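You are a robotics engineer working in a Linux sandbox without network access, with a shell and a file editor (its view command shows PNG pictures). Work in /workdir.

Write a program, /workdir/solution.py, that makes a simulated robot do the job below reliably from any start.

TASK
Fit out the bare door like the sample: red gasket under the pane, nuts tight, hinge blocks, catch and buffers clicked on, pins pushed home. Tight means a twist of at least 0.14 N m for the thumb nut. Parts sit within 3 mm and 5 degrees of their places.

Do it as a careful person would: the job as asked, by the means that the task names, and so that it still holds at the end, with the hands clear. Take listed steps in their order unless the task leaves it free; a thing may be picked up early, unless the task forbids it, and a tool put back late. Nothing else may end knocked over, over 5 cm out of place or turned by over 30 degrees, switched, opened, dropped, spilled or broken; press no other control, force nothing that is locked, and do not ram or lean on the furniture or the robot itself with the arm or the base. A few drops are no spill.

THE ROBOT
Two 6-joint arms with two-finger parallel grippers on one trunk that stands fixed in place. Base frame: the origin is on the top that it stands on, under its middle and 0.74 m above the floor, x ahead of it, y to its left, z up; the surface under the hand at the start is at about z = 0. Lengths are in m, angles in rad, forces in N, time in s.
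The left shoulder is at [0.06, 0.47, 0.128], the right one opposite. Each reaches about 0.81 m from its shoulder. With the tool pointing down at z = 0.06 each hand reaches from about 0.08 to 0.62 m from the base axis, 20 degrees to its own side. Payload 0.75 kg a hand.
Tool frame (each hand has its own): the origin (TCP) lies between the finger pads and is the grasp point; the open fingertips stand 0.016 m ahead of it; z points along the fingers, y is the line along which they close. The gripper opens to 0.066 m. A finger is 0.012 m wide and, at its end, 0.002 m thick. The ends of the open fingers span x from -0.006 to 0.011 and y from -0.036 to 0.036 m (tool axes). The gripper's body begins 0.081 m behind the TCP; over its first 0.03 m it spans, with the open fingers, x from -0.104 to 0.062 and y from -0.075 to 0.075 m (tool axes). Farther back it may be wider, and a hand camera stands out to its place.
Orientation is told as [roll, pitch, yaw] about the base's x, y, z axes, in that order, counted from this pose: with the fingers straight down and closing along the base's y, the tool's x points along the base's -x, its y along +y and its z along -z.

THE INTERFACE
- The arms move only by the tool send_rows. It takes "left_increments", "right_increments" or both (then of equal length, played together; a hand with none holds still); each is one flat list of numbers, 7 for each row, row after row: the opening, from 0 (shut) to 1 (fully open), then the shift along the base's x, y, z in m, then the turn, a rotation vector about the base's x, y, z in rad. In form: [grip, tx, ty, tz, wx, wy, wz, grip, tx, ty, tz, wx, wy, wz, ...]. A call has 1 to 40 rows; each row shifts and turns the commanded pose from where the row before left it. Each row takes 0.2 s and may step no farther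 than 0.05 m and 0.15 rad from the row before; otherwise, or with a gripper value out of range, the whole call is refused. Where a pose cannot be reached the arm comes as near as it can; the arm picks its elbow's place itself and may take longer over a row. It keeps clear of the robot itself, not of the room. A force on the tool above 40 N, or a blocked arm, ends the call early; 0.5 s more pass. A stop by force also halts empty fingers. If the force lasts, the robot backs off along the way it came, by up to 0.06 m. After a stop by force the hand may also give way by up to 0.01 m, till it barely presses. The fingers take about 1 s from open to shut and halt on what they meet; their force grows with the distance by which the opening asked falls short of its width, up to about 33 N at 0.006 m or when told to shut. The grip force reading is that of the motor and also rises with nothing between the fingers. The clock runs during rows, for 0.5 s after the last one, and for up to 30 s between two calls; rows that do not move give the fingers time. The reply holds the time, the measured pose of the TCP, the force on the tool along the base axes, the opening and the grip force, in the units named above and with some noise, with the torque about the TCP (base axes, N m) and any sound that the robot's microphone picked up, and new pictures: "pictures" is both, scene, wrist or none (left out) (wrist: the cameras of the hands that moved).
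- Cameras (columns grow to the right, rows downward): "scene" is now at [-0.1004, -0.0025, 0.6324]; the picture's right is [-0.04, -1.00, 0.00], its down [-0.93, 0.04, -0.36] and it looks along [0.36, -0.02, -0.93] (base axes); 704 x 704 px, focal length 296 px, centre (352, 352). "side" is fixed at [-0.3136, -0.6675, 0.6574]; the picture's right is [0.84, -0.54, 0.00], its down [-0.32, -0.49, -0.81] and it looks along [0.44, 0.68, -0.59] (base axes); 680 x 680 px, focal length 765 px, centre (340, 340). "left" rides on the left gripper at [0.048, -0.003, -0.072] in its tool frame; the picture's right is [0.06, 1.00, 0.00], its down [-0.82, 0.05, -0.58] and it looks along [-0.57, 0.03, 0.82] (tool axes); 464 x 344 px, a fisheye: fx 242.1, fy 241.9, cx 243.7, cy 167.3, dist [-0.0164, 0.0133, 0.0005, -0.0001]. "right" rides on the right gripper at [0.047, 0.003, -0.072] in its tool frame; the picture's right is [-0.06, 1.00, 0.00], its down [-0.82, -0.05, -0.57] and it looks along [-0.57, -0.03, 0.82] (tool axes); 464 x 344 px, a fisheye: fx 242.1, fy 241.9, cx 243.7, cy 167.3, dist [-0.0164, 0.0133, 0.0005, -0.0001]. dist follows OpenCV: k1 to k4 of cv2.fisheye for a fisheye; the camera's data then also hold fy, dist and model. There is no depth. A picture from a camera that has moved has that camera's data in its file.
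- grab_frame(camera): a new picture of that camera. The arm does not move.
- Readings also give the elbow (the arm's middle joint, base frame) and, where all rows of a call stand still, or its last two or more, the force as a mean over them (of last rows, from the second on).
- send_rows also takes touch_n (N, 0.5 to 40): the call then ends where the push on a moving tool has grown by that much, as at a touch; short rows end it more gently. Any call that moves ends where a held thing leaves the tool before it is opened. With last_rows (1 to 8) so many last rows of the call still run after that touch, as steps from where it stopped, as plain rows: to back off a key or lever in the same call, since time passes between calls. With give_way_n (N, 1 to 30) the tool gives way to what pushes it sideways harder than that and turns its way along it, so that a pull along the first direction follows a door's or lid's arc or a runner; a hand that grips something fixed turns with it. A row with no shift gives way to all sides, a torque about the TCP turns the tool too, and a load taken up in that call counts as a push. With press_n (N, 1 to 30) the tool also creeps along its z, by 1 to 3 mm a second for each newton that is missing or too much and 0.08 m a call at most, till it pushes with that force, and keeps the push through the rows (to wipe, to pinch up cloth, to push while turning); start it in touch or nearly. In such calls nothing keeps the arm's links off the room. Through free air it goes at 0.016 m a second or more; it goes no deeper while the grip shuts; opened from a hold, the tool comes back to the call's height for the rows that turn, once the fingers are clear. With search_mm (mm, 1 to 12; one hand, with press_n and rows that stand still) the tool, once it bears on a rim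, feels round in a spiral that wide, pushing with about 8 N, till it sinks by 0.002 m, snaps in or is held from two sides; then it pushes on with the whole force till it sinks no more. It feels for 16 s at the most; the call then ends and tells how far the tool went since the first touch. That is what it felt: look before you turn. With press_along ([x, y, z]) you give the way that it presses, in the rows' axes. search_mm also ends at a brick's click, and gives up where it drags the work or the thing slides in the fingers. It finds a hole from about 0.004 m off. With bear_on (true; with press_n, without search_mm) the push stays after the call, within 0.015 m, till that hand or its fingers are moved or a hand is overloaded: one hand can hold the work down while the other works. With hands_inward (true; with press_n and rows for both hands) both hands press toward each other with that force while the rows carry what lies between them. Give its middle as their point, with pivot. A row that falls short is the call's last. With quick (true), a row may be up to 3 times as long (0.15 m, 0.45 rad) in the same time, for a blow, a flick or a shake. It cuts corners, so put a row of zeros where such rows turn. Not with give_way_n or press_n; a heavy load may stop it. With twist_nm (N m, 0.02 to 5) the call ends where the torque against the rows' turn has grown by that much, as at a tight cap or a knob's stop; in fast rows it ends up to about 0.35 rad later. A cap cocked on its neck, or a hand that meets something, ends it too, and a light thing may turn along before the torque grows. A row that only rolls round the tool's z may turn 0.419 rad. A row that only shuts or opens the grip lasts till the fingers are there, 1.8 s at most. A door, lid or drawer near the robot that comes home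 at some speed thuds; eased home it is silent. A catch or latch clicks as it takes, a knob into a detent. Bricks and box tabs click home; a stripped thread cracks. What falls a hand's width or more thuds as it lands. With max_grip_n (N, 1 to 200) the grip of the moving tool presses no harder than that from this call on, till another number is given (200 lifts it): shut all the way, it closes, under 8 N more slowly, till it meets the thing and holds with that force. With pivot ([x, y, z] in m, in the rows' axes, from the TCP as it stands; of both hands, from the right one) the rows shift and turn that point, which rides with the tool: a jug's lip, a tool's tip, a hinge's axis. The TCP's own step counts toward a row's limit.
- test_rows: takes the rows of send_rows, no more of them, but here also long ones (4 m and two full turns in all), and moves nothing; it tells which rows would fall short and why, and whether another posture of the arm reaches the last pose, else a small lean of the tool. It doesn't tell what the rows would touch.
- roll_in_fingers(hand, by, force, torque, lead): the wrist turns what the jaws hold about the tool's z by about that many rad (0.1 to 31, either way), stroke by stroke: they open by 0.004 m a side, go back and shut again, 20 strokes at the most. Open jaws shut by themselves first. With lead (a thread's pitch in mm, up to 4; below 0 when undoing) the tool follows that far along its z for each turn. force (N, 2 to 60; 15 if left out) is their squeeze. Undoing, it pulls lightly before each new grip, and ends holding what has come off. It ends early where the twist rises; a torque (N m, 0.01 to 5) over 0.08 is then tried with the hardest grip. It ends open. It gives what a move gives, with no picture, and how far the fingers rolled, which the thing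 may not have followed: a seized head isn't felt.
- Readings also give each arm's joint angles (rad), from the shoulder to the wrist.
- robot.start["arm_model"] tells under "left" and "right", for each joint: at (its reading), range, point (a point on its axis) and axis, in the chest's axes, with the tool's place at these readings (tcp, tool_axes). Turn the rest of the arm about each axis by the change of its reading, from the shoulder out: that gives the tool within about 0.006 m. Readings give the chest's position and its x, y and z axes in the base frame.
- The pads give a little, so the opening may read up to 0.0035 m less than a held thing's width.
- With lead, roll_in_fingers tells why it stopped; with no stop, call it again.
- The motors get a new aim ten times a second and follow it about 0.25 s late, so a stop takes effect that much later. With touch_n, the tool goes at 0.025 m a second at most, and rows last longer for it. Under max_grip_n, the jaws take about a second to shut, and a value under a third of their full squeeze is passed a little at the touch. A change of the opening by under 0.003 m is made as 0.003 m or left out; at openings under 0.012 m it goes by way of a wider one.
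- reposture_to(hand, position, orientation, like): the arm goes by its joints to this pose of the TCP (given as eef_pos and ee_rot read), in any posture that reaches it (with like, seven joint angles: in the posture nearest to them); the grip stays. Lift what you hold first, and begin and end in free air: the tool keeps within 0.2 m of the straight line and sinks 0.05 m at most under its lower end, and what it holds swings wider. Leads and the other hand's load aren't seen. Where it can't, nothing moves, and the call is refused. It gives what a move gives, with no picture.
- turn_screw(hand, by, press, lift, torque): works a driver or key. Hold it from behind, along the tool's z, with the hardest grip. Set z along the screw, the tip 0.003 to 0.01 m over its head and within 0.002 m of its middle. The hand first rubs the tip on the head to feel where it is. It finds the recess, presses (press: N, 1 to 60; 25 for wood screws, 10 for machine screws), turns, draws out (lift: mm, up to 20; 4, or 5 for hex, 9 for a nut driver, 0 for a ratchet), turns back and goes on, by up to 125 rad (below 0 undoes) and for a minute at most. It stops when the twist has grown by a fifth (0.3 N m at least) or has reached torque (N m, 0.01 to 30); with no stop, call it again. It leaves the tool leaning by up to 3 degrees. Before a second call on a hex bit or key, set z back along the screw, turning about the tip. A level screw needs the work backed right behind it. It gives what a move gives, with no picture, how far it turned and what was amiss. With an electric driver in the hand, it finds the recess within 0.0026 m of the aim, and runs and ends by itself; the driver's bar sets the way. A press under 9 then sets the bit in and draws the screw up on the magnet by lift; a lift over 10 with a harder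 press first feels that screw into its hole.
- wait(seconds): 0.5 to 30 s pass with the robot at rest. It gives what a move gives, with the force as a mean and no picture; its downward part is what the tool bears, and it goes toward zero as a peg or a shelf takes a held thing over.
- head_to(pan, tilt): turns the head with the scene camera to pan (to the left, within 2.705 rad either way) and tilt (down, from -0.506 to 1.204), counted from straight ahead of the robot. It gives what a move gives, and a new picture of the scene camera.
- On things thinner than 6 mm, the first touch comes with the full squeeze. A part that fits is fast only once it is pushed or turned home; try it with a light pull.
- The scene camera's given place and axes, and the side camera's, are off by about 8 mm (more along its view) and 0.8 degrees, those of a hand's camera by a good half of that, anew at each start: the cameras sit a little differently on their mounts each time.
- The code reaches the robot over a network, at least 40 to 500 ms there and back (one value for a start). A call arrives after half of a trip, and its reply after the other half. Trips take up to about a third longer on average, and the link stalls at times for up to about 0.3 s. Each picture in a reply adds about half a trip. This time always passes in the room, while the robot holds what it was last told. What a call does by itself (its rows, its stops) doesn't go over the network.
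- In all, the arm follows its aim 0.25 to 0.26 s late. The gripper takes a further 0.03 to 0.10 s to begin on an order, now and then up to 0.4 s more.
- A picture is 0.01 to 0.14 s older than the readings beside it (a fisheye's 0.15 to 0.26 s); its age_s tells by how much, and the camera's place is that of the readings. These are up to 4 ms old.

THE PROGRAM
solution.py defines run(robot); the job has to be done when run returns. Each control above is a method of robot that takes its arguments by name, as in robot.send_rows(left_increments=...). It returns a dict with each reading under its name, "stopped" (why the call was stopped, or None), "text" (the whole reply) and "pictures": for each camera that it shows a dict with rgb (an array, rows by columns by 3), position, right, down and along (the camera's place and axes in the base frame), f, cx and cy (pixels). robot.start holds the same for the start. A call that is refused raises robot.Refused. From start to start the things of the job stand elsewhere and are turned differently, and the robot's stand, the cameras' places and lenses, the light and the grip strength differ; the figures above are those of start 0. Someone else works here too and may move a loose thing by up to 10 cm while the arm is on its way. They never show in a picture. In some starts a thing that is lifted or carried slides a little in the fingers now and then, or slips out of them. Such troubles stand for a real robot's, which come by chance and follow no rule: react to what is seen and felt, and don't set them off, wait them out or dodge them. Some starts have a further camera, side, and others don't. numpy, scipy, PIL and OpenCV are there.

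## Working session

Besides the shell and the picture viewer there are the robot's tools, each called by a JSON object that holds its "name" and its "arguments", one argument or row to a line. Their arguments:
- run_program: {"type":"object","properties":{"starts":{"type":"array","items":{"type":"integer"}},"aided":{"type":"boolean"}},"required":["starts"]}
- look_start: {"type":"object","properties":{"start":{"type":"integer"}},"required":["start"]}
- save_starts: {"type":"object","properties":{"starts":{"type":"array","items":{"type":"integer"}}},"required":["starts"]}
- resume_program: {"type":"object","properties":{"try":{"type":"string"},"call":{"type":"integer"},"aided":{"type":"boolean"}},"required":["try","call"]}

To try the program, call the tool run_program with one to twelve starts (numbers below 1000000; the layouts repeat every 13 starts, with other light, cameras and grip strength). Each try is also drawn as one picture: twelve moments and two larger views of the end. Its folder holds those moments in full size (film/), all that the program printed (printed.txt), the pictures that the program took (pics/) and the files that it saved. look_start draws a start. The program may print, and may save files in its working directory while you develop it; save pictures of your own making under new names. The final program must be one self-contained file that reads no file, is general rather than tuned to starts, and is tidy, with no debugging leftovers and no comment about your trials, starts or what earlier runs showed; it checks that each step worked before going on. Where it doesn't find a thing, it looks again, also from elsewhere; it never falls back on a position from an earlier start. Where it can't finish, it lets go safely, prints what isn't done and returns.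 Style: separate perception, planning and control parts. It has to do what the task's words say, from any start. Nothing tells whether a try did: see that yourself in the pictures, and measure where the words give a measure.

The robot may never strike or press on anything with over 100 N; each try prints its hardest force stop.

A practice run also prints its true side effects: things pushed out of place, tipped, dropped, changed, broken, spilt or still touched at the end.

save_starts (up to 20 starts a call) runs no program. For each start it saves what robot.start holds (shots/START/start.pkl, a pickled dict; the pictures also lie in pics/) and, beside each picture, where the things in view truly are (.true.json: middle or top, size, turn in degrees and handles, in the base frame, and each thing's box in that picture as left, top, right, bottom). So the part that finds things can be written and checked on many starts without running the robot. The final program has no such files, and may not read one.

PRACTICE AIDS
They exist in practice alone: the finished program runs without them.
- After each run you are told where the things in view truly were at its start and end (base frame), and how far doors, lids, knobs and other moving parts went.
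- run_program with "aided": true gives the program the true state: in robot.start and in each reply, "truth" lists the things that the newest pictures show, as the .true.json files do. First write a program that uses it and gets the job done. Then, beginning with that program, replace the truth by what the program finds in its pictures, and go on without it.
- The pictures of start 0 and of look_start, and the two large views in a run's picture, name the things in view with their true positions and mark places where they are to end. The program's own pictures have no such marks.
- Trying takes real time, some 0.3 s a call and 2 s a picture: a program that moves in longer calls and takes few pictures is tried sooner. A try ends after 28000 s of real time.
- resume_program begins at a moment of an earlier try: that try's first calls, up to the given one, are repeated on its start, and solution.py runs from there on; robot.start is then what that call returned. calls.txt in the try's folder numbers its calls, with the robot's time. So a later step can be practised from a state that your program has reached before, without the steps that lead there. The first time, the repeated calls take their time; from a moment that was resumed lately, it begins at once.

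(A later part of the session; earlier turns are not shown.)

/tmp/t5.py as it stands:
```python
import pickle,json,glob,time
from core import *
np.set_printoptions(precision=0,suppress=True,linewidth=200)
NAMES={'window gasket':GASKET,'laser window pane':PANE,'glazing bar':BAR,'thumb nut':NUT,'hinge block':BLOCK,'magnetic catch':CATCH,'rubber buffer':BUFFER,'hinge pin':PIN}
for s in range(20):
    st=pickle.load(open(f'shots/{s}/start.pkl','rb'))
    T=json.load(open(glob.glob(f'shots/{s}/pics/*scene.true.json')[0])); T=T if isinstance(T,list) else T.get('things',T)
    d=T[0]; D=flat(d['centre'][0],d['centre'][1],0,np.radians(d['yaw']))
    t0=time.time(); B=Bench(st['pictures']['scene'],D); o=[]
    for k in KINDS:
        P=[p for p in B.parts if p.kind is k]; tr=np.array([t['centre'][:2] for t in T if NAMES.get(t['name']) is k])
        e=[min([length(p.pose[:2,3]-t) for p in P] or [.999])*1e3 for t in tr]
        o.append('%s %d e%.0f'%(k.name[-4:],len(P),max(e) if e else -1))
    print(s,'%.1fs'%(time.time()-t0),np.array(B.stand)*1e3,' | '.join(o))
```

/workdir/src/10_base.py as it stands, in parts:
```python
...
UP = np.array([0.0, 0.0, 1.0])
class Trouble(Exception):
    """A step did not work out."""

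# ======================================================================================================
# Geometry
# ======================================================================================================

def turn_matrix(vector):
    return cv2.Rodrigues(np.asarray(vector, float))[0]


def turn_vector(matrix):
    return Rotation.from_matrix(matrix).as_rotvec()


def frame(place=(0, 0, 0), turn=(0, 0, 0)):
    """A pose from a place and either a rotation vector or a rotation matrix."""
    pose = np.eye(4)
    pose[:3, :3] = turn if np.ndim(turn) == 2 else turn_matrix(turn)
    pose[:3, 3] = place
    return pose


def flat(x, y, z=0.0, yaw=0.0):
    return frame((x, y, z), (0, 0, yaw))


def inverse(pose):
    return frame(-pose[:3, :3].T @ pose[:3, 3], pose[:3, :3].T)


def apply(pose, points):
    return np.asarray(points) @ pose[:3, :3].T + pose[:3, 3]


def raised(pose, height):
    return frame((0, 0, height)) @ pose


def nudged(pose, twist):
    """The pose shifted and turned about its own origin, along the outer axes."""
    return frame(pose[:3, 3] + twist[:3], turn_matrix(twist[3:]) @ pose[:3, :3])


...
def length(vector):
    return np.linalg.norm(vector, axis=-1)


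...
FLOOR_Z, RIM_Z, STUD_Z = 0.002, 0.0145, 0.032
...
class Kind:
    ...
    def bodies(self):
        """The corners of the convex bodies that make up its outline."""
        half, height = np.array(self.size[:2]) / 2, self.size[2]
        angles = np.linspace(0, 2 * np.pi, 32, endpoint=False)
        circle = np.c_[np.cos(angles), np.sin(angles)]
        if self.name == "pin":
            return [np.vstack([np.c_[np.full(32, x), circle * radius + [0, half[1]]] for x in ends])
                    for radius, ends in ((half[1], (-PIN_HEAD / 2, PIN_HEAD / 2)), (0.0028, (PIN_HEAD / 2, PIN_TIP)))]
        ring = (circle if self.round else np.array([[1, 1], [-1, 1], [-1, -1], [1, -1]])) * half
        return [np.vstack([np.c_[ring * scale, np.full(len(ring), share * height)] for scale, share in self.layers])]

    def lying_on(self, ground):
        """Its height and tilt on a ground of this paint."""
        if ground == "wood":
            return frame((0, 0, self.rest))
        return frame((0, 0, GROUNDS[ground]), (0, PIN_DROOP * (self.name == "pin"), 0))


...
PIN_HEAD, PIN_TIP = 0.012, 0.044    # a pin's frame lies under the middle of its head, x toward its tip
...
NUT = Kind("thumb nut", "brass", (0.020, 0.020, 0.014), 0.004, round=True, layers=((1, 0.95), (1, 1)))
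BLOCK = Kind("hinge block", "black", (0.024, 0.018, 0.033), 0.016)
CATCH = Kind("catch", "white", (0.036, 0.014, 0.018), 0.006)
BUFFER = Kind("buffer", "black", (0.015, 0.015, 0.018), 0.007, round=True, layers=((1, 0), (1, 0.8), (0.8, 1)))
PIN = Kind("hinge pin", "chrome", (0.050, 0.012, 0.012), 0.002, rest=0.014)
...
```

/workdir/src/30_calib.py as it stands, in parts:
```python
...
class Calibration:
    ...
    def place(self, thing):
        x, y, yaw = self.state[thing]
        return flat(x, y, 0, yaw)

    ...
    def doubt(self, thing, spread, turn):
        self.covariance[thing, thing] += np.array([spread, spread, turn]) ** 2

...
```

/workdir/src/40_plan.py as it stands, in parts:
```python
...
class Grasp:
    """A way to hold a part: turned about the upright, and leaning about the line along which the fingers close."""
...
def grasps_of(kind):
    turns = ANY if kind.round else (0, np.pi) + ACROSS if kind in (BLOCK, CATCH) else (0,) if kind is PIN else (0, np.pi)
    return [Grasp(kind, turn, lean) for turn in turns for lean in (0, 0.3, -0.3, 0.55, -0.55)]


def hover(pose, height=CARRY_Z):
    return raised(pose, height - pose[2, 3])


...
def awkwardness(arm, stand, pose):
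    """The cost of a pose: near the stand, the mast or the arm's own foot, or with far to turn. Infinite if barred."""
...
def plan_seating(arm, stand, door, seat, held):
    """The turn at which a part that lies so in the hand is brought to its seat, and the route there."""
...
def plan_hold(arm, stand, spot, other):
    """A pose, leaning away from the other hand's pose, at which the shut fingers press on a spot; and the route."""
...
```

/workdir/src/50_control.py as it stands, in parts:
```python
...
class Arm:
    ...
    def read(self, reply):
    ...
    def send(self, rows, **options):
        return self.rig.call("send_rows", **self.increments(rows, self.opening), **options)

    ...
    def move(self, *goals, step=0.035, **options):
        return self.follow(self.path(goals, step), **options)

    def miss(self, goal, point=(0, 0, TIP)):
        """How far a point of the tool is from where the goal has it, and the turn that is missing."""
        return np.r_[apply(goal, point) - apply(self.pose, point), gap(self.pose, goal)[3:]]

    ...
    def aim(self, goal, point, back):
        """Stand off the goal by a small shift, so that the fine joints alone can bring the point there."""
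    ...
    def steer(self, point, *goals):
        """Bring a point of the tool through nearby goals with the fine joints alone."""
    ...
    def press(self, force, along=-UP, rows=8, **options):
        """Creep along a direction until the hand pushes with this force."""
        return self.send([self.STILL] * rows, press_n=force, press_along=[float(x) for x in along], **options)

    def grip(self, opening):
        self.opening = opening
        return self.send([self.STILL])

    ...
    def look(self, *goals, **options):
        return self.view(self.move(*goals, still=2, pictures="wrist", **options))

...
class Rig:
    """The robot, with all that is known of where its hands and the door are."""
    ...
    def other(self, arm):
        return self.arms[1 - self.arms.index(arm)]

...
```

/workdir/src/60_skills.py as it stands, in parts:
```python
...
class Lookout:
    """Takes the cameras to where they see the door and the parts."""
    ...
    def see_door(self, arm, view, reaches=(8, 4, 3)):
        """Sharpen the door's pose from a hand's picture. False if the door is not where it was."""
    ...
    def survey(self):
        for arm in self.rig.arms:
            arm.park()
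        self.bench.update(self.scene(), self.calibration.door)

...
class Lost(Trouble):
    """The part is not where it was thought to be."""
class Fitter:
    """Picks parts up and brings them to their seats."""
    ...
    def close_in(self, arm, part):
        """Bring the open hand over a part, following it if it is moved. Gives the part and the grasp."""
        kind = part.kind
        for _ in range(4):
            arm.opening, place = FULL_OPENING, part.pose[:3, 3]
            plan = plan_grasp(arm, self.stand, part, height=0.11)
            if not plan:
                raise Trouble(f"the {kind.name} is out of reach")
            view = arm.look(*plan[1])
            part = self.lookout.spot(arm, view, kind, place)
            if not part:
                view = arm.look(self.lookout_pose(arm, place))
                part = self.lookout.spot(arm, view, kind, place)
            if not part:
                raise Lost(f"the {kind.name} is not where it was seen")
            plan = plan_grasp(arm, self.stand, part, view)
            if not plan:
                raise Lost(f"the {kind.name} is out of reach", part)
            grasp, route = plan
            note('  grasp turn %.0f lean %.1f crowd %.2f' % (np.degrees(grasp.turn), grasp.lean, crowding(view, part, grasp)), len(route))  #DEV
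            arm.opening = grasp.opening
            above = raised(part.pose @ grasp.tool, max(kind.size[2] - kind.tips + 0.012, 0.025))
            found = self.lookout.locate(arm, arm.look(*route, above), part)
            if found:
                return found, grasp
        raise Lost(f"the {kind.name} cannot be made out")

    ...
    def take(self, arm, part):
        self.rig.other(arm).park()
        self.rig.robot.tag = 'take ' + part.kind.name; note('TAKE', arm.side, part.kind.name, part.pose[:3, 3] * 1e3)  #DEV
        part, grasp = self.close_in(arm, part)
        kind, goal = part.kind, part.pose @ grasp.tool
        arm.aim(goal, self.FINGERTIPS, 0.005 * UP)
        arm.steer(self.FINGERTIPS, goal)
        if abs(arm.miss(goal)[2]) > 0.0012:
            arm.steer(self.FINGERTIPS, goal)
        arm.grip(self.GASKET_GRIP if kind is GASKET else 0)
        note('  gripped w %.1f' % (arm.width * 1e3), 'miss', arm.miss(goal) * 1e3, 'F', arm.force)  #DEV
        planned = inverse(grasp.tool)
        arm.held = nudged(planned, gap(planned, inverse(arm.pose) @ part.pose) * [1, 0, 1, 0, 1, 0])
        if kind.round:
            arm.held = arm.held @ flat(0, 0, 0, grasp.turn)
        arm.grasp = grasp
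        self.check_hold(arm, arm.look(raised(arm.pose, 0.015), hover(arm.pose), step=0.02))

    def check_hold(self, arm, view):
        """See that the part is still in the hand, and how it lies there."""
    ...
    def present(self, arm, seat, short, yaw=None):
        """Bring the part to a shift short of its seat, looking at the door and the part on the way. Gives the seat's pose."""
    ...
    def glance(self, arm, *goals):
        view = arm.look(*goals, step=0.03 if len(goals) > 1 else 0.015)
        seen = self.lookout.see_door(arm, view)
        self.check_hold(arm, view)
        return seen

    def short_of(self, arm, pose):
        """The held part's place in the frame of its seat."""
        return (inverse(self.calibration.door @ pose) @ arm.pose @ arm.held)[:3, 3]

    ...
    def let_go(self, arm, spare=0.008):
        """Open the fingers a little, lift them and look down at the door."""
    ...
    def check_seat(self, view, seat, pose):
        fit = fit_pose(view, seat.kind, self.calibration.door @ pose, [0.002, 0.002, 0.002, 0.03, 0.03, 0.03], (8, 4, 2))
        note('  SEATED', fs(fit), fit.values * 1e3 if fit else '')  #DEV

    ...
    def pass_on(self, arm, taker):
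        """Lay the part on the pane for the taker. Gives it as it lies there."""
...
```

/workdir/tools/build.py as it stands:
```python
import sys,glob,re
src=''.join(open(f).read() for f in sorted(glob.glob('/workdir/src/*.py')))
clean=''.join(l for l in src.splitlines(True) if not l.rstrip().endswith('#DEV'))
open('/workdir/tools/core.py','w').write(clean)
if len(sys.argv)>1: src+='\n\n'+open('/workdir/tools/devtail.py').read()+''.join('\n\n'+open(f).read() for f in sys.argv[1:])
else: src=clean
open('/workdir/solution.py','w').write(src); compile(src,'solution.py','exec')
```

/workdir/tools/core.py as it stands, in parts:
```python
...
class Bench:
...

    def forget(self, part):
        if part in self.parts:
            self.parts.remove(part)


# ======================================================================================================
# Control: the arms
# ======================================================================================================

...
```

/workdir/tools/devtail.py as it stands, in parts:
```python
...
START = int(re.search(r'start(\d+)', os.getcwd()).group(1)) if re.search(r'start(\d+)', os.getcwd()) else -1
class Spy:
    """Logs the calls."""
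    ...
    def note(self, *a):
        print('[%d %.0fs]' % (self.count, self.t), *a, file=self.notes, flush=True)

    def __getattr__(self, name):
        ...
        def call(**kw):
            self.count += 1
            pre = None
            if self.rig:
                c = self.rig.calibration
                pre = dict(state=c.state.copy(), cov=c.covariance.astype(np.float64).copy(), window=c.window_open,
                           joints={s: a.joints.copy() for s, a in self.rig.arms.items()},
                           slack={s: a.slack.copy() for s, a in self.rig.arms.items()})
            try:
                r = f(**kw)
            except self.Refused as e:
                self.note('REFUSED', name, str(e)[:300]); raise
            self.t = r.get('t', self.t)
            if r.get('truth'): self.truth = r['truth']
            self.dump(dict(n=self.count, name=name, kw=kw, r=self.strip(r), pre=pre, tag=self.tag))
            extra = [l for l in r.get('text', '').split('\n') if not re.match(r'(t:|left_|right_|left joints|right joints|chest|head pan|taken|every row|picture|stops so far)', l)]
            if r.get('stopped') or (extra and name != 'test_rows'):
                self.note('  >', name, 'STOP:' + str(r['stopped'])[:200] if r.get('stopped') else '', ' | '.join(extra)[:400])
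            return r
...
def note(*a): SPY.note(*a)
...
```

View /workdir/view/a.png

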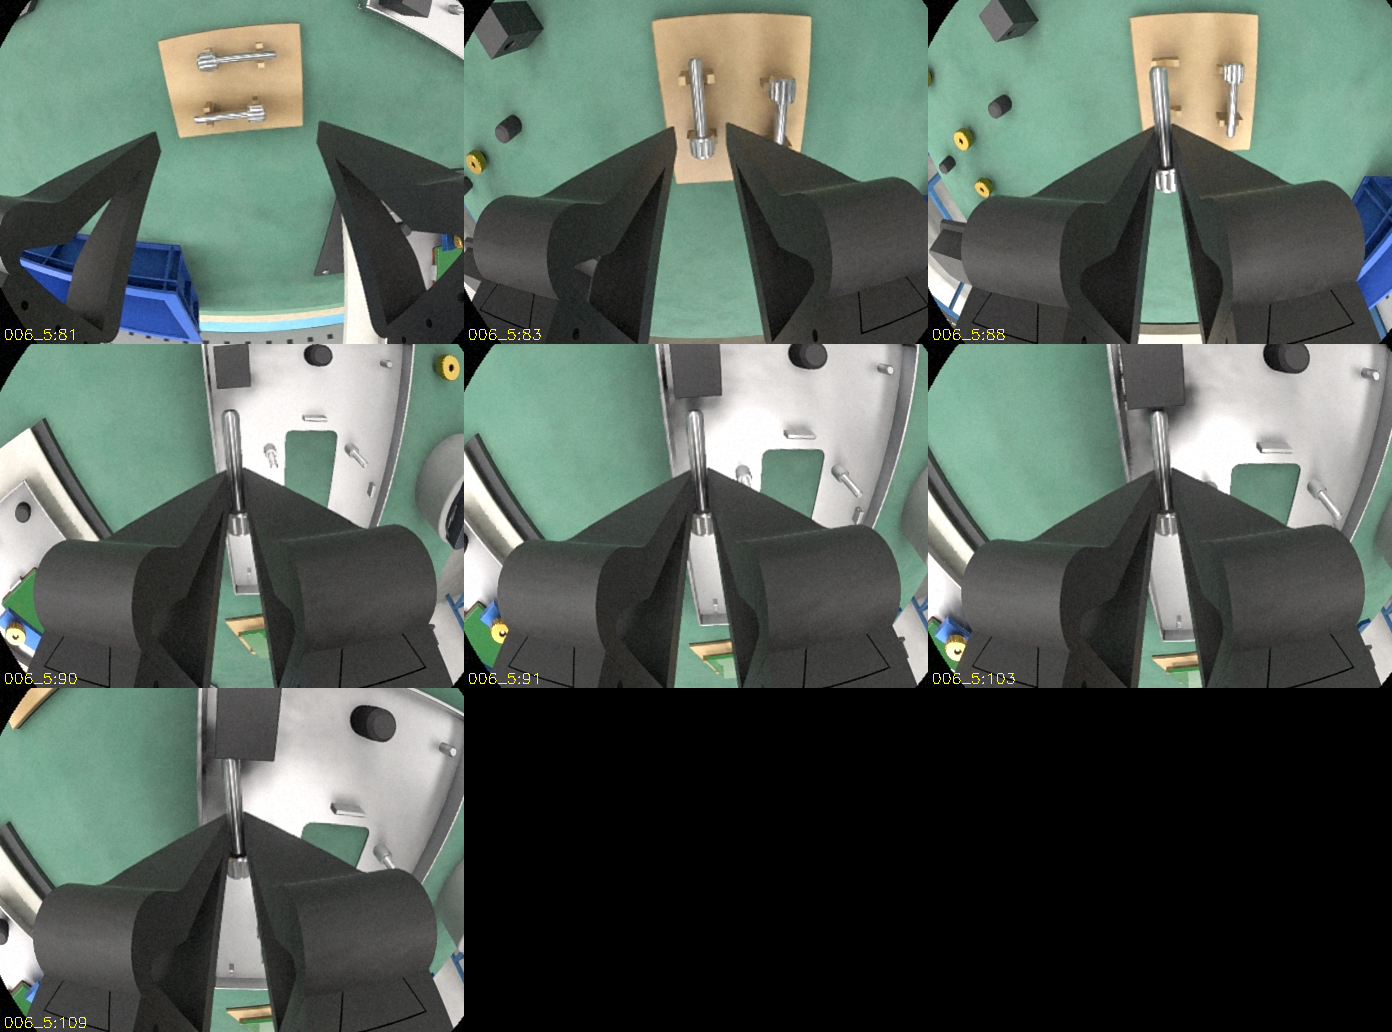

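```bash
cd /workdir; python3 - <<'E'
import re
p='src/10_base.py'; s=open(p).read()
s=s.replace('if self.name == "pin":','if self is PIN:').replace('PIN_DROOP * (self.name == "pin")','PIN_DROOP * (self is PIN)')
open(p,'w').write(s)
p='tools/devtail.py'; s=open(p).read()
s=s.replace("for s, a in self.rig.arms.items()}","for s, a in ((a.side, a) for a in self.rig.arms)}")
s=s.replace("slack={s: a.slack.copy() for s, a in ((a.side, a) for a in self.rig.arms)})","slack={a.side: a.slack.copy() for a in self.rig.arms}, held={a.side: None if a.grasp is None else (a.grasp.kind.name, a.held.copy()) for a in self.rig.arms})")
open(p,'w').write(s)
p='src/60_skills.py'; s=open(p).read()
s=s.replace('''                raise Lost(f"the {kind.name} is out of reach", part)''','''                raise Lost(f"the {kind.name} is out of reach")''')
s=s.replace('''        arm.grasp = grasp
        self.check_hold(arm, arm.look(raised(arm.pose, 0.015), hover(arm.pose), step=0.02))
''','''        arm.grasp = grasp
        self.lookout.bench.forget(part)
        self.check_hold(arm, arm.look(raised(arm.pose, 0.015), hover(arm.pose), step=0.02))
''')
s+='''
    # ---- nuts ----------------------------------------------------------------------------------------

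    def screw(self, arm, seat):
        """Run a nut down its stud, stroke by stroke, and tighten it."""
        raise Trouble("not yet")

    # ---- pins ----------------------------------------------------------------------------------------

    def hold_door(self, arm, seat, other):
        """Press the door down, by its other hinge block, while a pin is pushed."""
        door = self.calibration.door
        spot = apply(door, (-np.sign(seat.place[0]) * 0.098, seat.place[1], FLOOR_Z + BLOCK.size[2]))
        plan = plan_hold(arm, self.stand, spot, other)
        if not plan:
            raise Trouble("no hand can hold the door down")
        goal, route = plan
        arm.opening = 0
        self.lookout.see_door(arm, arm.look(*route, raised(goal, 0.02)))
        goal = self.calibration.door @ inverse(door) @ goal
        arm.aim(goal, self.FINGERTIPS, 0.006 * UP)
        arm.steer(self.FINGERTIPS, goal)
        note('  helper miss', arm.miss(goal) * 1e3, 'F', arm.force)  #DEV
        arm.press(24, rows=10, bear_on=True)
        note('  helper miss', arm.miss(goal) * 1e3, 'F', arm.force)  #DEV

    def start_pin(self, arm, seat, pose):
        """Find the hole with the pin's tip, and push the pin in as far as the fingers let it."""
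        tip = apply(arm.held, (PIN_TIP, 0, PIN.size[2] / 2))
        for trial in self.TRIALS:
            along = (self.calibration.door @ pose)[:3, 0]
            rim = self.goal(arm, pose @ frame((-seat.entry, *trial)))
            arm.aim(rim, tip, -0.004 * along)
            arm.steer(tip, frame(-0.002 * along) @ rim)
            note('  pin before', np.array(trial) * 1e3, arm.miss(rim, tip) * 1e3, 'F', arm.force)  #DEV
            arm.steer(tip, frame(0.005 * along) @ rim)
            note('  pin touch', arm.miss(rim, tip) * 1e3, 'F', arm.force)  #DEV
            for force in (6, 12, 18):
                arm.press(force, along, rows=8)
                note('  pin press', force, arm.miss(rim, tip) * 1e3, 'F', arm.force, 'helper', self.rig.other(arm).force)  #DEV
            arm.press(1, along)
            note('  pin relaxed', arm.miss(rim, tip) * 1e3, 'F', arm.force)  #DEV
            self.glance(arm, arm.pose)
            if self.short_of(arm, pose)[0] > 0.006 - seat.entry:
                return
            arm.move(frame(-0.007 * along) @ rim, step=0.004)
        raise Trouble(f"the {seat} does not go in")

    def push(self, arm, seat):
        """Put a pin into its hinge block and push it home from behind its head."""
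        helper = self.rig.other(arm)
        pose = self.present(arm, seat, (-seat.entry - 0.006, 0, 0))
        self.hold_door(helper, seat, self.goal(arm, pose @ frame((-seat.entry, 0, 0))))
        self.glance(arm, arm.pose)
        self.start_pin(arm, seat, pose)
        short = self.short_of(arm, pose)[0]
        self.let_go(arm)
        arm.opening = 0
        door = self.calibration.door
        along = (door @ pose)[:3, 0]
        home = door @ pose @ flat(-0.031, 0) @ Grasp(PIN).tool
        behind = frame((short - 0.005) * along) @ home
        arm.move(raised(behind, 0.018), step=0.02)
        arm.aim(behind, self.FINGERTIPS, 0.005 * UP)
        arm.steer(self.FINGERTIPS, behind)
        note('  behind', arm.miss(behind) * 1e3, 'F', arm.force)  #DEV
        arm.view()  #DEV
        for force in (12, 18, 24):
            arm.press(force, along, rows=10)
            note('  home press', force, arm.miss(home) * 1e3, 'F', arm.force, 'helper', helper.force)  #DEV
        arm.press(1, along)
        note('  relaxed', arm.miss(home) * 1e3, 'F', arm.force)  #DEV
        arm.view()  #DEV
        back = frame(-0.005 * along) @ arm.pose
        arm.opening = 0.03
        helper.press(1)
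        helper.move(raised(helper.pose, 0.03), step=0.012)
        arm.opening = 0
        arm.move(back, raised(back, 0.03), step=0.008)
        arm.opening = 0.04
        view = arm.look(hover(back), step=0.02)
        self.calibration.doubt(self.calibration.DOOR, 0.002, 0.015)
        self.lookout.see_door(arm, view, (16, 8, 4, 3))
        self.check_seat(view, seat, pose)
'''
open(p,'w').write(s)
p='src/35_parts.py'; s=open(p).read()
s+='''
    def forget(self, part):
        """Strike the listed part that is likeliest to be this one."""
        near = [other for other in self.parts
                if other.kind is part.kind and length((other.pose - part.pose)[:2, 3]) < 0.12]
        if near and part.ground in ("mat", "wood"):
            self.parts.remove(min(near, key=lambda other: length((other.pose - part.pose)[:2, 3])))
'''
open(p,'w').write(s)
open('src/70_job.py','w').write('''

# ======================================================================================================
# The job
# ======================================================================================================

class Job:
    """Goes through the seats in their order, and tries again where a step fails."""

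    TRIES = 4

    def __init__(self, rig):
        self.rig, self.calibration = rig, rig.calibration
        self.lookout = Lookout(rig)
        self.fitter = Fitter(rig, self.lookout)

    def nearest_arm(self, place):
        return min(self.rig.arms, key=lambda arm: length(place[:2] - arm.chain.shoulder[:2]))

    def choose(self, kind):
        """The loose part of a kind that is easiest to get at."""
        def cost(part):
            arm = self.nearest_arm(part.pose[:3, 3])
            return min(awkwardness(arm, self.fitter.stand, part.pose @ grasp.tool) for grasp in grasps_of(kind))

        for _ in range(2):
            parts = [part for part in self.lookout.bench.parts if part.kind is kind]
            if parts:
                return min(parts, key=cost)
            self.lookout.survey()
        raise Trouble(f"no {kind.name} is to be found")

    def fetch(self, seat):
        """Get a part into a hand that can bring it to the seat. Gives that arm."""
        part = self.choose(seat.kind)
        arm = self.nearest_arm(part.pose[:3, 3])
        for _ in range(3):
            self.fitter.take(arm, part)
            if arm.grasp.final and plan_seating(arm, self.fitter.stand, self.calibration.door, seat, arm.held):
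                return arm
            taker = self.nearest_arm(apply(self.calibration.door, seat.place))
            part, arm = self.fitter.pass_on(arm, taker), taker
        raise Trouble(f"no hand can bring the {seat}")

    def fit(self, seat):
        fitter = self.fitter
        skill = {NUT: fitter.screw, PIN: fitter.push, BLOCK: fitter.click, CATCH: fitter.click,
                 BUFFER: fitter.click}.get(seat.kind, fitter.lay)
        skill(self.fetch(seat), seat)
        self.rig.done.append(seat)
''')
open('exp/j1.py','w').write('''
def screw(self, arm, seat):
    pose = self.present(arm, seat, (0, 0, 0.02))
    foot = arm.held[:3, 3]
    def say(t): note('  ', t, self.short_of(arm, pose) * 1e3, 'q6 %.2f' % arm.joints[5], 'F', arm.force, 'Tz %.3f' % arm.torque[2], 'w %.1f' % (arm.width * 1e3))
    # wind up
    def roll(by, per=0.41, **kw):
        axis = arm.chain.pose(arm.joints + arm.slack + arm.SAG)[:3, 2]
        n = int(np.ceil(abs(by) / per))
        return arm.send([np.r_[0, 0, 0, axis * by / n]] * n, **kw)
    rim = self.goal(arm, pose @ frame((0, 0, seat.entry)))
    arm.aim(rim, foot, 0.004 * UP); say('aimed')
    arm.steer(foot, raised(rim, 0.003), raised(rim, -0.005)); say('dip')
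    arm.view()
    arm.press(3); say('press')
    arm.view()
    sign = 1
    q = arm.joints[5]; roll(0.4); sign = np.sign(arm.joints[5] - q); say('sign %d' % sign)
    lo, hi = -1.5, 1.5
    mid = np.clip(arm.joints[5], -1.4, 1.4)
    for stroke in range(9):
        end = mid + sign * 1.45
        for k in range(3):
            r = roll((end - arm.joints[5]) * sign / (3 - k), twist_nm=0.15, **({'press_n': 3} if START % 3 != 2 else {}))
            say('turn')
            if r['stopped']: break
        if r['stopped']:
            arm.view()
            for k in range(8):
                r = roll(0.02); r = arm.send([arm.STILL] * 3); say('tighten')
                if abs(arm.torque[2]) > 0.3: break
            break
        if START % 3 != 2: arm.press(1, rows=4)
        arm.grip(0.026); roll(-2.9); arm.grip(0); say('regrip')
    arm.press(1)
    self.check_seat(self.let_go(arm, 0.007), seat, pose)
Fitter.screw = screw

def run(robot):
    global SPY
    SPY = spy = Spy(robot); rig = Rig(spy); spy.rig = rig
    job = Job(rig)
    note('stand', np.array(job.fitter.stand) * 1e3, [(p.kind.name, p.pose[:2, 3].round(3).tolist()) for p in job.lookout.bench.parts])
    seats = SEATS[:6] if START in (0, 1, 2) else SEATS[:2] + SEATS[8:]
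    for seat in seats:
        try:
            job.fit(seat)
        except Exception:
            note(traceback.format_exc())
            for arm in rig.arms:
                if arm.grasp: return
            job.lookout.survey()
    job.lookout.survey()
''')
E
python3 tools/build.py exp/j1.py && ./py /tmp/t5.py
```

```text
0 1.4s [ 360. -164.  166.] sket 1 e4 | pane 1 e5 |  bar 2 e7 |  nut 4 e7 | lock 2 e7 | atch 1 e8 | ffer 4 e6 |  pin 2 e22
1 1.3s [ 356. -106.  212.] sket 1 e2 | pane 1 e4 |  bar 2 e4 |  nut 4 e5 | lock 2 e4 | atch 1 e5 | ffer 4 e4 |  pin 2 e26
2 1.2s [ 358. -160.  164.] sket 1 e2 | pane 1 e2 |  bar 2 e2 |  nut 4 e3 | lock 2 e2 | atch 1 e3 | ffer 4 e1 |  pin 2 e21
3 1.2s [ 360. -108.  214.] sket 1 e1 | pane 1 e2 |  bar 2 e0 |  nut 4 e3 | lock 2 e2 | atch 1 e1 | ffer 4 e1 |  pin 2 e23
4 1.2s [ 358. -110.  210.] sket 1 e2 | pane 1 e1 |  bar 2 e2 |  nut 4 e1 | lock 2 e2 | atch 1 e1 | ffer 4 e2 |  pin 2 e24
5 1.2s [ 356. -160.  162.] sket 1 e2 | pane 1 e2 |  bar 2 e2 |  nut 4 e2 | lock 2 e2 | atch 1 e2 | ffer 4 e1 |  pin 2 e23
6 1.2s [ 358. -108.  212.] sket 1 e1 | pane 1 e2 |  bar 2 e2 |  nut 4 e4 | lock 2 e3 | atch 1 e2 | ffer 4 e3 |  pin 2 e26
7 1.3s [ 360. -114.  212.] sket 1 e4 | pane 1 e3 |  bar 2 e5 |  nut 4 e5 | lock 2 e3 | atch 1 e6 | ffer 4 e4 |  pin 2 e24
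8 1.2s [ 358. -161.  162.] sket 1 e1 | pane 1 e2 |  bar 2 e1 |  nut 4 e2 | lock 2 e2 | atch 1 e2 | ffer 4 e1 |  pin 2 e25
9 1.2s [ 358. -110.  212.] sket 1 e0 | pane 1 e2 |  bar 2 e2 |  nut 4 e3 | lock 2 e2 | atch 1 e3 | ffer 4 e2 |  pin 2 e21
10 1.3s [ 358. -106.  212.] sket 1 e1 | pane 1 e0 |  bar 2 e2 |  nut 4 e5 | lock 2 e3 | atch 1 e5 | ffer 4 e3 |  pin 2 e23
11 1.3s [ 358. -110.  214.] sket 1 e2 | pane 1 e3 |  bar 2 e2 |  nut 4 e1 | lock 2 e1 | atch 1 e2 | ffer 4 e1 |  pin 2 e21
12 1.3s [ 359. -112.  212.] sket 1 e2 | pane 1 e2 |  bar 2 e1 |  nut 4 e2 | lock 2 e3 | atch 1 e3 | ffer 4 e3 |  pin 2 e22
13 1.2s [ 360. -160.  168.] sket 1 e6 | pane 1 e8 |  bar 2 e7 |  nut 4 e5 | lock 2 e4 | atch 1 e3 | ffer 4 e2 |  pin 2 e22
14 1.2s [ 360. -108.  214.] sket 1 e1 | pane 1 e1 |  bar 2 e3 |  nut 4 e3 | lock 2 e2 | atch 1 e4 | ffer 4 e3 |  pin 2 e23
15 1.2s [ 358. -162.  160.] sket 1 e2 | pane 1 e2 |  bar 2 e2 |  nut 4 e4 | lock 2 e4 | atch 1 e2 | ffer 4 e3 |  pin 2 e26
16 1.2s [ 360. -108.  212.] sket 1 e1 | pane 1 e1 |  bar 2 e1 |  nut 4 e3 | lock 2 e2 | atch 1 e3 | ffer 4 e2 |  pin 2 e23
17 1.2s [ 360. -110.  212.] sket 1 e2 | pane 1 e2 |  bar 2 e2 |  nut 4 e3 | lock 2 e0 | atch 1 e1 | ffer 4 e3 |  pin 2 e23
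18 1.3s [ 360. -162.  164.] sket 1 e1 | pane 1 e2 |  bar 2 e2 |  nut 4 e3 | lock 2 e1 | atch 1 e2 | ffer 4 e3 |  pin 2 e21
19 1.2s [ 358. -110.  212.] sket 1 e1 | pane 1 e2 |  bar 2 e1 |  nut 4 e4 | lock 2 e3 | atch 1 e3 | ffer 4 e4 |  pin 2 e26
```

```bash
cd /workdir; python3 -m pyflakes solution.py 2>&1 | head
```

```text
python3.13: No module named pyflakes
```

{"name": "run_program", "arguments": {
  "starts": [0,1,2,3,4,5],
  "aided": true
}}

```text
start 0: the program ran to its end; ended at 121 s after 60 calls; force stops 0; side effects: door pane is still touched; picture: runs/009_start0/film.png
truly, at the start (base frame, m): bare housing door middle [0.207, -0.029, 0.016], turned -96.0 degrees; window gasket middle [0.308, 0.232, 0.018], turned -62.0 degrees; laser window pane middle [0.382, 0.272, 0.019], turned -62.0 degrees; glazing bar middle [0.019, 0.29, 0.004], turned -99.0 degrees; glazing bar middle [0.138, 0.234, 0.004], turned -97.0 degrees; hinge pin middle [0.297, -0.264, 0.02], turned 106.0 degrees; hinge pin middle [0.339, -0.267, 0.02], turned 94.0 degrees; thumb nut middle [-0.011, -0.111, 0.007], turned -58.0 degrees; thumb nut middle [0.054, -0.254, 0.007], turned -83.0 degrees; thumb nut middle [0.057, -0.203, 0.007], turned -127.0 degrees; thumb nut middle [-0.004, -0.26, 0.007], turned -123.0 degrees; hinge block middle [0.061, -0.106, 0.016], turned -89.0 degrees; hinge block middle [0.161, -0.287, 0.016], turned -116.0 degrees; magnetic catch middle [0.141, -0.368, 0.009], turned -59.0 degrees; rubber buffer middle [0.126, -0.227, 0.009], turned -89.0 degrees; rubber buffer middle [0.102, -0.271, 0.009], turned -64.0 degrees
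truly, at the end (base frame, m): bare housing door middle [0.207, -0.029, 0.016], turned -96.0 degrees; window gasket middle [0.206, -0.029, 0.004], turned -96.0 degrees; laser window pane middle [0.209, 0.0, 0.035], turned 174.0 degrees; glazing bar middle [0.019, 0.29, 0.004], turned -99.0 degrees; glazing bar middle [0.138, 0.234, 0.004], turned -97.0 degrees; hinge pin middle [0.297, -0.264, 0.02], turned 106.0 degrees; hinge pin middle [0.339, -0.267, 0.02], turned 94.0 degrees; thumb nut middle [-0.011, -0.111, 0.007], turned -58.0 degrees; thumb nut middle [0.054, -0.254, 0.007], turned -83.0 degrees; thumb nut middle [0.057, -0.203, 0.007], turned -127.0 degrees; thumb nut middle [-0.004, -0.26, 0.007], turned -123.0 degrees; hinge block middle [0.061, -0.106, 0.016], turned -89.0 degrees; hinge block middle [0.161, -0.287, 0.016], turned -116.0 degrees; magnetic catch middle [0.141, -0.368, 0.009], turned -59.0 degrees; rubber buffer middle [0.126, -0.227, 0.009], turned -89.0 degrees; rubber buffer middle [0.102, -0.271, 0.009], turned -64.0 degrees

start 1: the program ran to its end; ended at 346 s after 207 calls; force stops 0; side effects: none; picture: runs/009_start1/film.png
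truly, at the start (base frame, m): bare housing door middle [0.194, 0.075, 0.016], turned -111.0 degrees; window gasket middle [0.233, 0.345, 0.018], turned -91.0 degrees; laser window pane middle [0.317, 0.343, 0.019], turned -91.0 degrees; glazing bar middle [0.01, 0.279, 0.004], turned -107.0 degrees; glazing bar middle [0.124, 0.332, 0.004], turned -63.0 degrees; hinge pin middle [0.248, -0.2, 0.02], turned 70.0 degrees; hinge pin middle [0.28, -0.226, 0.02], turned 58.0 degrees; thumb nut middle [0.047, -0.167, 0.007], turned -96.0 degrees; thumb nut middle [0.049, -0.08, 0.007], turned -113.0 degrees; thumb nut middle [0.041, -0.209, 0.007], turned -115.0 degrees; thumb nut middle [0.028, -0.311, 0.007], turned -110.0 degrees; hinge block middle [0.236, -0.096, 0.016], turned -83.0 degrees; hinge block middle [0.153, -0.207, 0.016], turned -87.0 degrees; magnetic catch middle [0.149, -0.34, 0.009], turned -97.0 degrees; rubber buffer middle [0.105, -0.095, 0.009], turned -55.0 degrees; rubber buffer middle [0.091, -0.222, 0.009], turned -83.0 degrees
truly, at the end (base frame, m): bare housing door middle [0.192, 0.075, 0.016], turned -112.0 degrees; window gasket middle [0.232, 0.346, 0.018], turned -91.0 degrees; laser window pane middle [0.192, 0.075, 0.005], turned -112.0 degrees; glazing bar middle [0.221, 0.064, 0.016], turned -112.0 degrees; glazing bar middle [0.164, 0.087, 0.016], turned -112.0 degrees; hinge pin middle [0.248, -0.2, 0.02], turned 70.0 degrees; hinge pin middle [0.28, -0.226, 0.02], turned 58.0 degrees; thumb nut middle [0.15, 0.053, 0.031], turned 0.0 degrees; thumb nut middle [0.049, -0.08, 0.007], turned -113.0 degrees; thumb nut middle [0.041, -0.209, 0.007], turned -115.0 degrees; thumb nut middle [0.207, 0.03, 0.031], turned 70.0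 degrees; hinge block middle [0.236, -0.096, 0.016], turned -83.0 degrees; hinge block middle [0.153, -0.207, 0.016], turned -87.0 degrees; magnetic catch middle [0.149, -0.34, 0.009], turned -97.0 degrees; rubber buffer middle [0.105, -0.095, 0.009], turned -55.0 degrees; rubber buffer middle [0.091, -0.222, 0.009], turned -83.0 degrees

start 2: the program ran to its end; ended at 404 s after 261 calls; force stops 0; side effects: none; picture: runs/009_start2/film.png
truly, at the start (base frame, m): bare housing door middle [0.177, 0.019, 0.016], turned -70.0 degrees; window gasket middle [0.174, 0.273, 0.018], turned -97.0 degrees; laser window pane middle [0.257, 0.262, 0.019], turned -97.0 degrees; glazing bar middle [0.005, 0.163, 0.004], turned -100.0 degrees; glazing bar middle [0.092, 0.256, 0.004], turned -95.0 degrees; hinge pin middle [0.291, -0.256, 0.02], turned 118.0 degrees; hinge pin middle [0.332, -0.25, 0.02], turned 106.0 degrees; thumb nut middle [0.03, -0.164, 0.007], turned -88.0 degrees; thumb nut middle [0.004, -0.247, 0.007], turned -105.0 degrees; thumb nut middle [0.06, -0.219, 0.007], turned -75.0 degrees; thumb nut middle [-0.013, -0.293, 0.007], turned -64.0 degrees; hinge block middle [0.202, -0.168, 0.016], turned -113.0 degrees; hinge block middle [0.216, -0.302, 0.016], turned -86.0 degrees; magnetic catch middle [0.169, -0.273, 0.009], turned -75.0 degrees; rubber buffer middle [0.018, -0.079, 0.009], turned -99.0 degrees; rubber buffer middle [0.122, -0.178, 0.009], turned -109.0 degrees
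truly, at the end (base frame, m): bare housing door middle [0.177, 0.01, 0.016], turned -72.0 degrees; window gasket middle [0.195, 0.161, 0.014], turned -80.0 degrees; laser window pane middle [0.177, 0.011, 0.005], turned -72.0 degrees; glazing bar middle [0.207, 0.02, 0.016], turned -72.0 degrees; glazing bar middle [0.148, 0.001, 0.016], turned -71.0 degrees; hinge pin middle [0.291, -0.256, 0.02], turned 118.0 degrees; hinge pin middle [0.332, -0.25, 0.02], turned 106.0 degrees; thumb nut middle [0.03, -0.164, 0.007], turned -88.0 degrees; thumb nut middle [0.159, -0.034, 0.029], turned -70.0 degrees; thumb nut middle [0.06, -0.219, 0.007], turned -75.0 degrees; thumb nut middle [0.218, -0.014, 0.029], turned 122.0 degrees; hinge block middle [0.202, -0.168, 0.016], turned -113.0 degrees; hinge block middle [0.216, -0.302, 0.016], turned -86.0 degrees; magnetic catch middle [0.169, -0.273, 0.009], turned -75.0 degrees; rubber buffer middle [0.018, -0.079, 0.009], turned -99.0 degrees; rubber buffer middle [0.122, -0.178, 0.009], turned -109.0 degrees

start 3: the program ran to its end; ended at 276 s after 143 calls; force stops 0; side effects: door hinge is still touched; picture: runs/009_start3/film.png
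truly, at the start (base frame, m): bare housing door middle [0.185, 0.094, 0.016], turned -100.0 degrees; window gasket middle [0.264, 0.327, 0.018], turned -85.0 degrees; laser window pane middle [0.347, 0.334, 0.019], turned -85.0 degrees; glazing bar middle [0.012, 0.209, 0.004], turned -78.0 degrees; glazing bar middle [0.094, 0.311, 0.004], turned -113.0 degrees; hinge pin middle [0.355, -0.178, 0.02], turned 89.0 degrees; hinge pin middle [0.394, -0.192, 0.02], turned 77.0 degrees; thumb nut middle [-0.01, -0.096, 0.007], turned -108.0 degrees; thumb nut middle [0.047, -0.098, 0.007], turned -75.0 degrees; thumb nut middle [0.028, -0.145, 0.007], turned -57.0 degrees; thumb nut middle [0.059, -0.224, 0.007], turned -106.0 degrees; hinge block middle [0.261, -0.12, 0.016], turned -86.0 degrees; hinge block middle [0.102, -0.114, 0.016], turned -78.0 degrees; magnetic catch middle [0.153, -0.221, 0.009], turned -93.0 degrees; rubber buffer middle [0.139, -0.09, 0.009], turned -57.0 degrees; rubber buffer middle [0.082, -0.181, 0.009], turned -92.0 degrees
truly, at the end (base frame, m): bare housing door middle [0.185, 0.094, 0.016], turned -100.0 degrees; window gasket middle [0.184, 0.094, 0.004], turned -100.0 degrees; laser window pane middle [0.185, 0.094, 0.009], turned -100.0 degrees; glazing bar middle [0.012, 0.209, 0.004], turned -78.0 degrees; glazing bar middle [0.094, 0.311, 0.004], turned -113.0 degrees; hinge pin middle [0.355, -0.178, 0.02], turned 89.0 degrees; hinge pin middle [0.394, -0.192, 0.02], turned 77.0 degrees; thumb nut middle [-0.01, -0.096, 0.007], turned -108.0 degrees; thumb nut middle [0.047, -0.098, 0.007], turned -75.0 degrees; thumb nut middle [0.028, -0.145, 0.007], turned -57.0 degrees; thumb nut middle [0.059, -0.224, 0.007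], turned -106.0 degrees; hinge block middle [0.175, 0.044, 0.133], turned 179.0 degrees; hinge block middle [0.253, 0.181, 0.02], turned 79.0 degrees; magnetic catch middle [0.153, -0.221, 0.009], turned -93.0 degrees; rubber buffer middle [0.139, -0.09, 0.009], turned -57.0 degrees; rubber buffer middle [0.082, -0.181, 0.009], turned -92.0 degrees

start 4: the program ran to its end; ended at 157 s after 79 calls; force stops 0; side effects: door hinge is still touched; picture: runs/009_start4/film.png
truly, at the start (base frame, m): bare housing door middle [0.151, 0.055, 0.016], turned -98.0 degrees; window gasket middle [0.231, 0.344, 0.018], turned -115.0 degrees; laser window pane middle [0.307, 0.308, 0.019], turned -115.0 degrees; glazing bar middle [0.014, 0.3, 0.004], turned -120.0 degrees; glazing bar middle [0.092, 0.283, 0.004], turned -99.0 degrees; hinge pin middle [0.335, -0.18, 0.02], turned 64.0 degrees; hinge pin middle [0.364, -0.209, 0.02], turned 52.0 degrees; thumb nut middle [0.007, -0.105, 0.007], turned -89.0 degrees; thumb nut middle [0.053, -0.116, 0.007], turned -79.0 degrees; thumb nut middle [-0.002, -0.158, 0.007], turned -116.0 degrees; thumb nut middle [-0.007, -0.321, 0.007], turned -84.0 degrees; hinge block middle [0.293, -0.094, 0.016], turned -91.0 degrees; hinge block middle [0.191, -0.191, 0.016], turned -103.0 degrees; magnetic catch middle [0.149, -0.247, 0.009], turned -112.0 degrees; rubber buffer middle [0.033, -0.067, 0.009], turned -82.0 degrees; rubber buffer middle [0.076, -0.221, 0.009], turned -125.0 degrees
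truly, at the end (base frame, m): bare housing door middle [0.151, 0.055, 0.016], turned -98.0 degrees; window gasket middle [0.151, 0.055, 0.004], turned -98.0 degrees; laser window pane middle [0.15, 0.056, 0.009], turned -98.0 degrees; glazing bar middle [0.014, 0.3, 0.004], turned -120.0 degrees; glazing bar middle [0.092, 0.283, 0.004], turned -99.0 degrees; hinge pin middle [0.335, -0.18, 0.02], turned 64.0 degrees; hinge pin middle [0.364, -0.209, 0.02], turned 52.0 degrees; thumb nut middle [0.007, -0.105, 0.007], turned -89.0 degrees; thumb nut middle [0.053, -0.116, 0.007], turned -79.0 degrees; thumb nut middle [-0.002, -0.158, 0.007], turned -116.0 degrees; thumb nut middle [-0.007, -0.321, 0.007], turned -84.0 degrees; hinge block middle [0.293, -0.094, 0.016], turned -91.0 degrees; hinge block middle [0.148, 0.042, 0.028], turned -8.0 degrees; magnetic catch middle [0.149, -0.247, 0.009], turned -112.0 degrees; rubber buffer middle [0.033, -0.067, 0.009], turned -82.0 degrees; rubber buffer middle [0.076, -0.221, 0.009], turned -125.0 degrees

start 5: the program ran to its end; ended at 158 s after 90 calls; force stops 0; side effects: door gasket is still touched; picture: runs/009_start5/film.png
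truly, at the start (base frame, m): bare housing door middle [0.158, -0.026, 0.016], turned -102.0 degrees; window gasket middle [0.163, 0.233, 0.018], turned -89.0 degrees; laser window pane middle [0.247, 0.234, 0.019], turned -89.0 degrees; glazing bar middle [-0.01, 0.268, 0.004], turned -103.0 degrees; glazing bar middle [0.066, 0.194, 0.004], turned -116.0 degrees; hinge pin middle [0.239, -0.252, 0.02], turned 99.0 degrees; hinge pin middle [0.279, -0.259, 0.02], turned 87.0 degrees; thumb nut middle [0.027, -0.113, 0.007], turned -99.0 degrees; thumb nut middle [0.01, -0.215, 0.007], turned -74.0 degrees; thumb nut middle [0.046, -0.283, 0.007], turned -98.0 degrees; thumb nut middle [0.044, -0.34, 0.007], turned -54.0 degrees; hinge block middle [0.137, -0.194, 0.016], turned -62.0 degrees; hinge block middle [0.185, -0.303, 0.016], turned -100.0 degrees; magnetic catch middle [0.149, -0.367, 0.009], turned -80.0 degrees; rubber buffer middle [0.052, -0.194, 0.009], turned -73.0 degrees; rubber buffer middle [0.039, -0.149, 0.009], turned -84.0 degrees
truly, at the end (base frame, m): bare housing door middle [0.158, -0.026, 0.016], turned -102.0 degrees; window gasket middle [0.158, -0.028, 0.016], turned -102.0 degrees; laser window pane middle [0.247, 0.234, 0.019], turned -89.0 degrees; glazing bar middle [-0.01, 0.268, 0.004], turned -103.0 degrees; glazing bar middle [0.066, 0.194, 0.004], turned -116.0 degrees; hinge pin middle [0.239, -0.252, 0.02], turned 99.0 degrees; hinge pin middle [0.279, -0.259, 0.02], turned 87.0 degrees; thumb nut middle [0.027, -0.113, 0.007], turned -99.0 degrees; thumb nut middle [0.01, -0.215, 0.007], turned -74.0 degrees; thumb nut middle [0.046, -0.283, 0.007], turned -98.0 degrees; thumb nut middle [0.044, -0.34, 0.007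], turned -54.0 degrees; hinge block middle [0.137, -0.194, 0.016], turned -62.0 degrees; hinge block middle [0.185, -0.303, 0.016], turned -100.0 degrees; magnetic catch middle [0.149, -0.367, 0.009], turned -80.0 degrees; rubber buffer middle [0.052, -0.194, 0.009], turned -73.0 degrees; rubber buffer middle [0.039, -0.149, 0.009], turned -84.0 degrees
```

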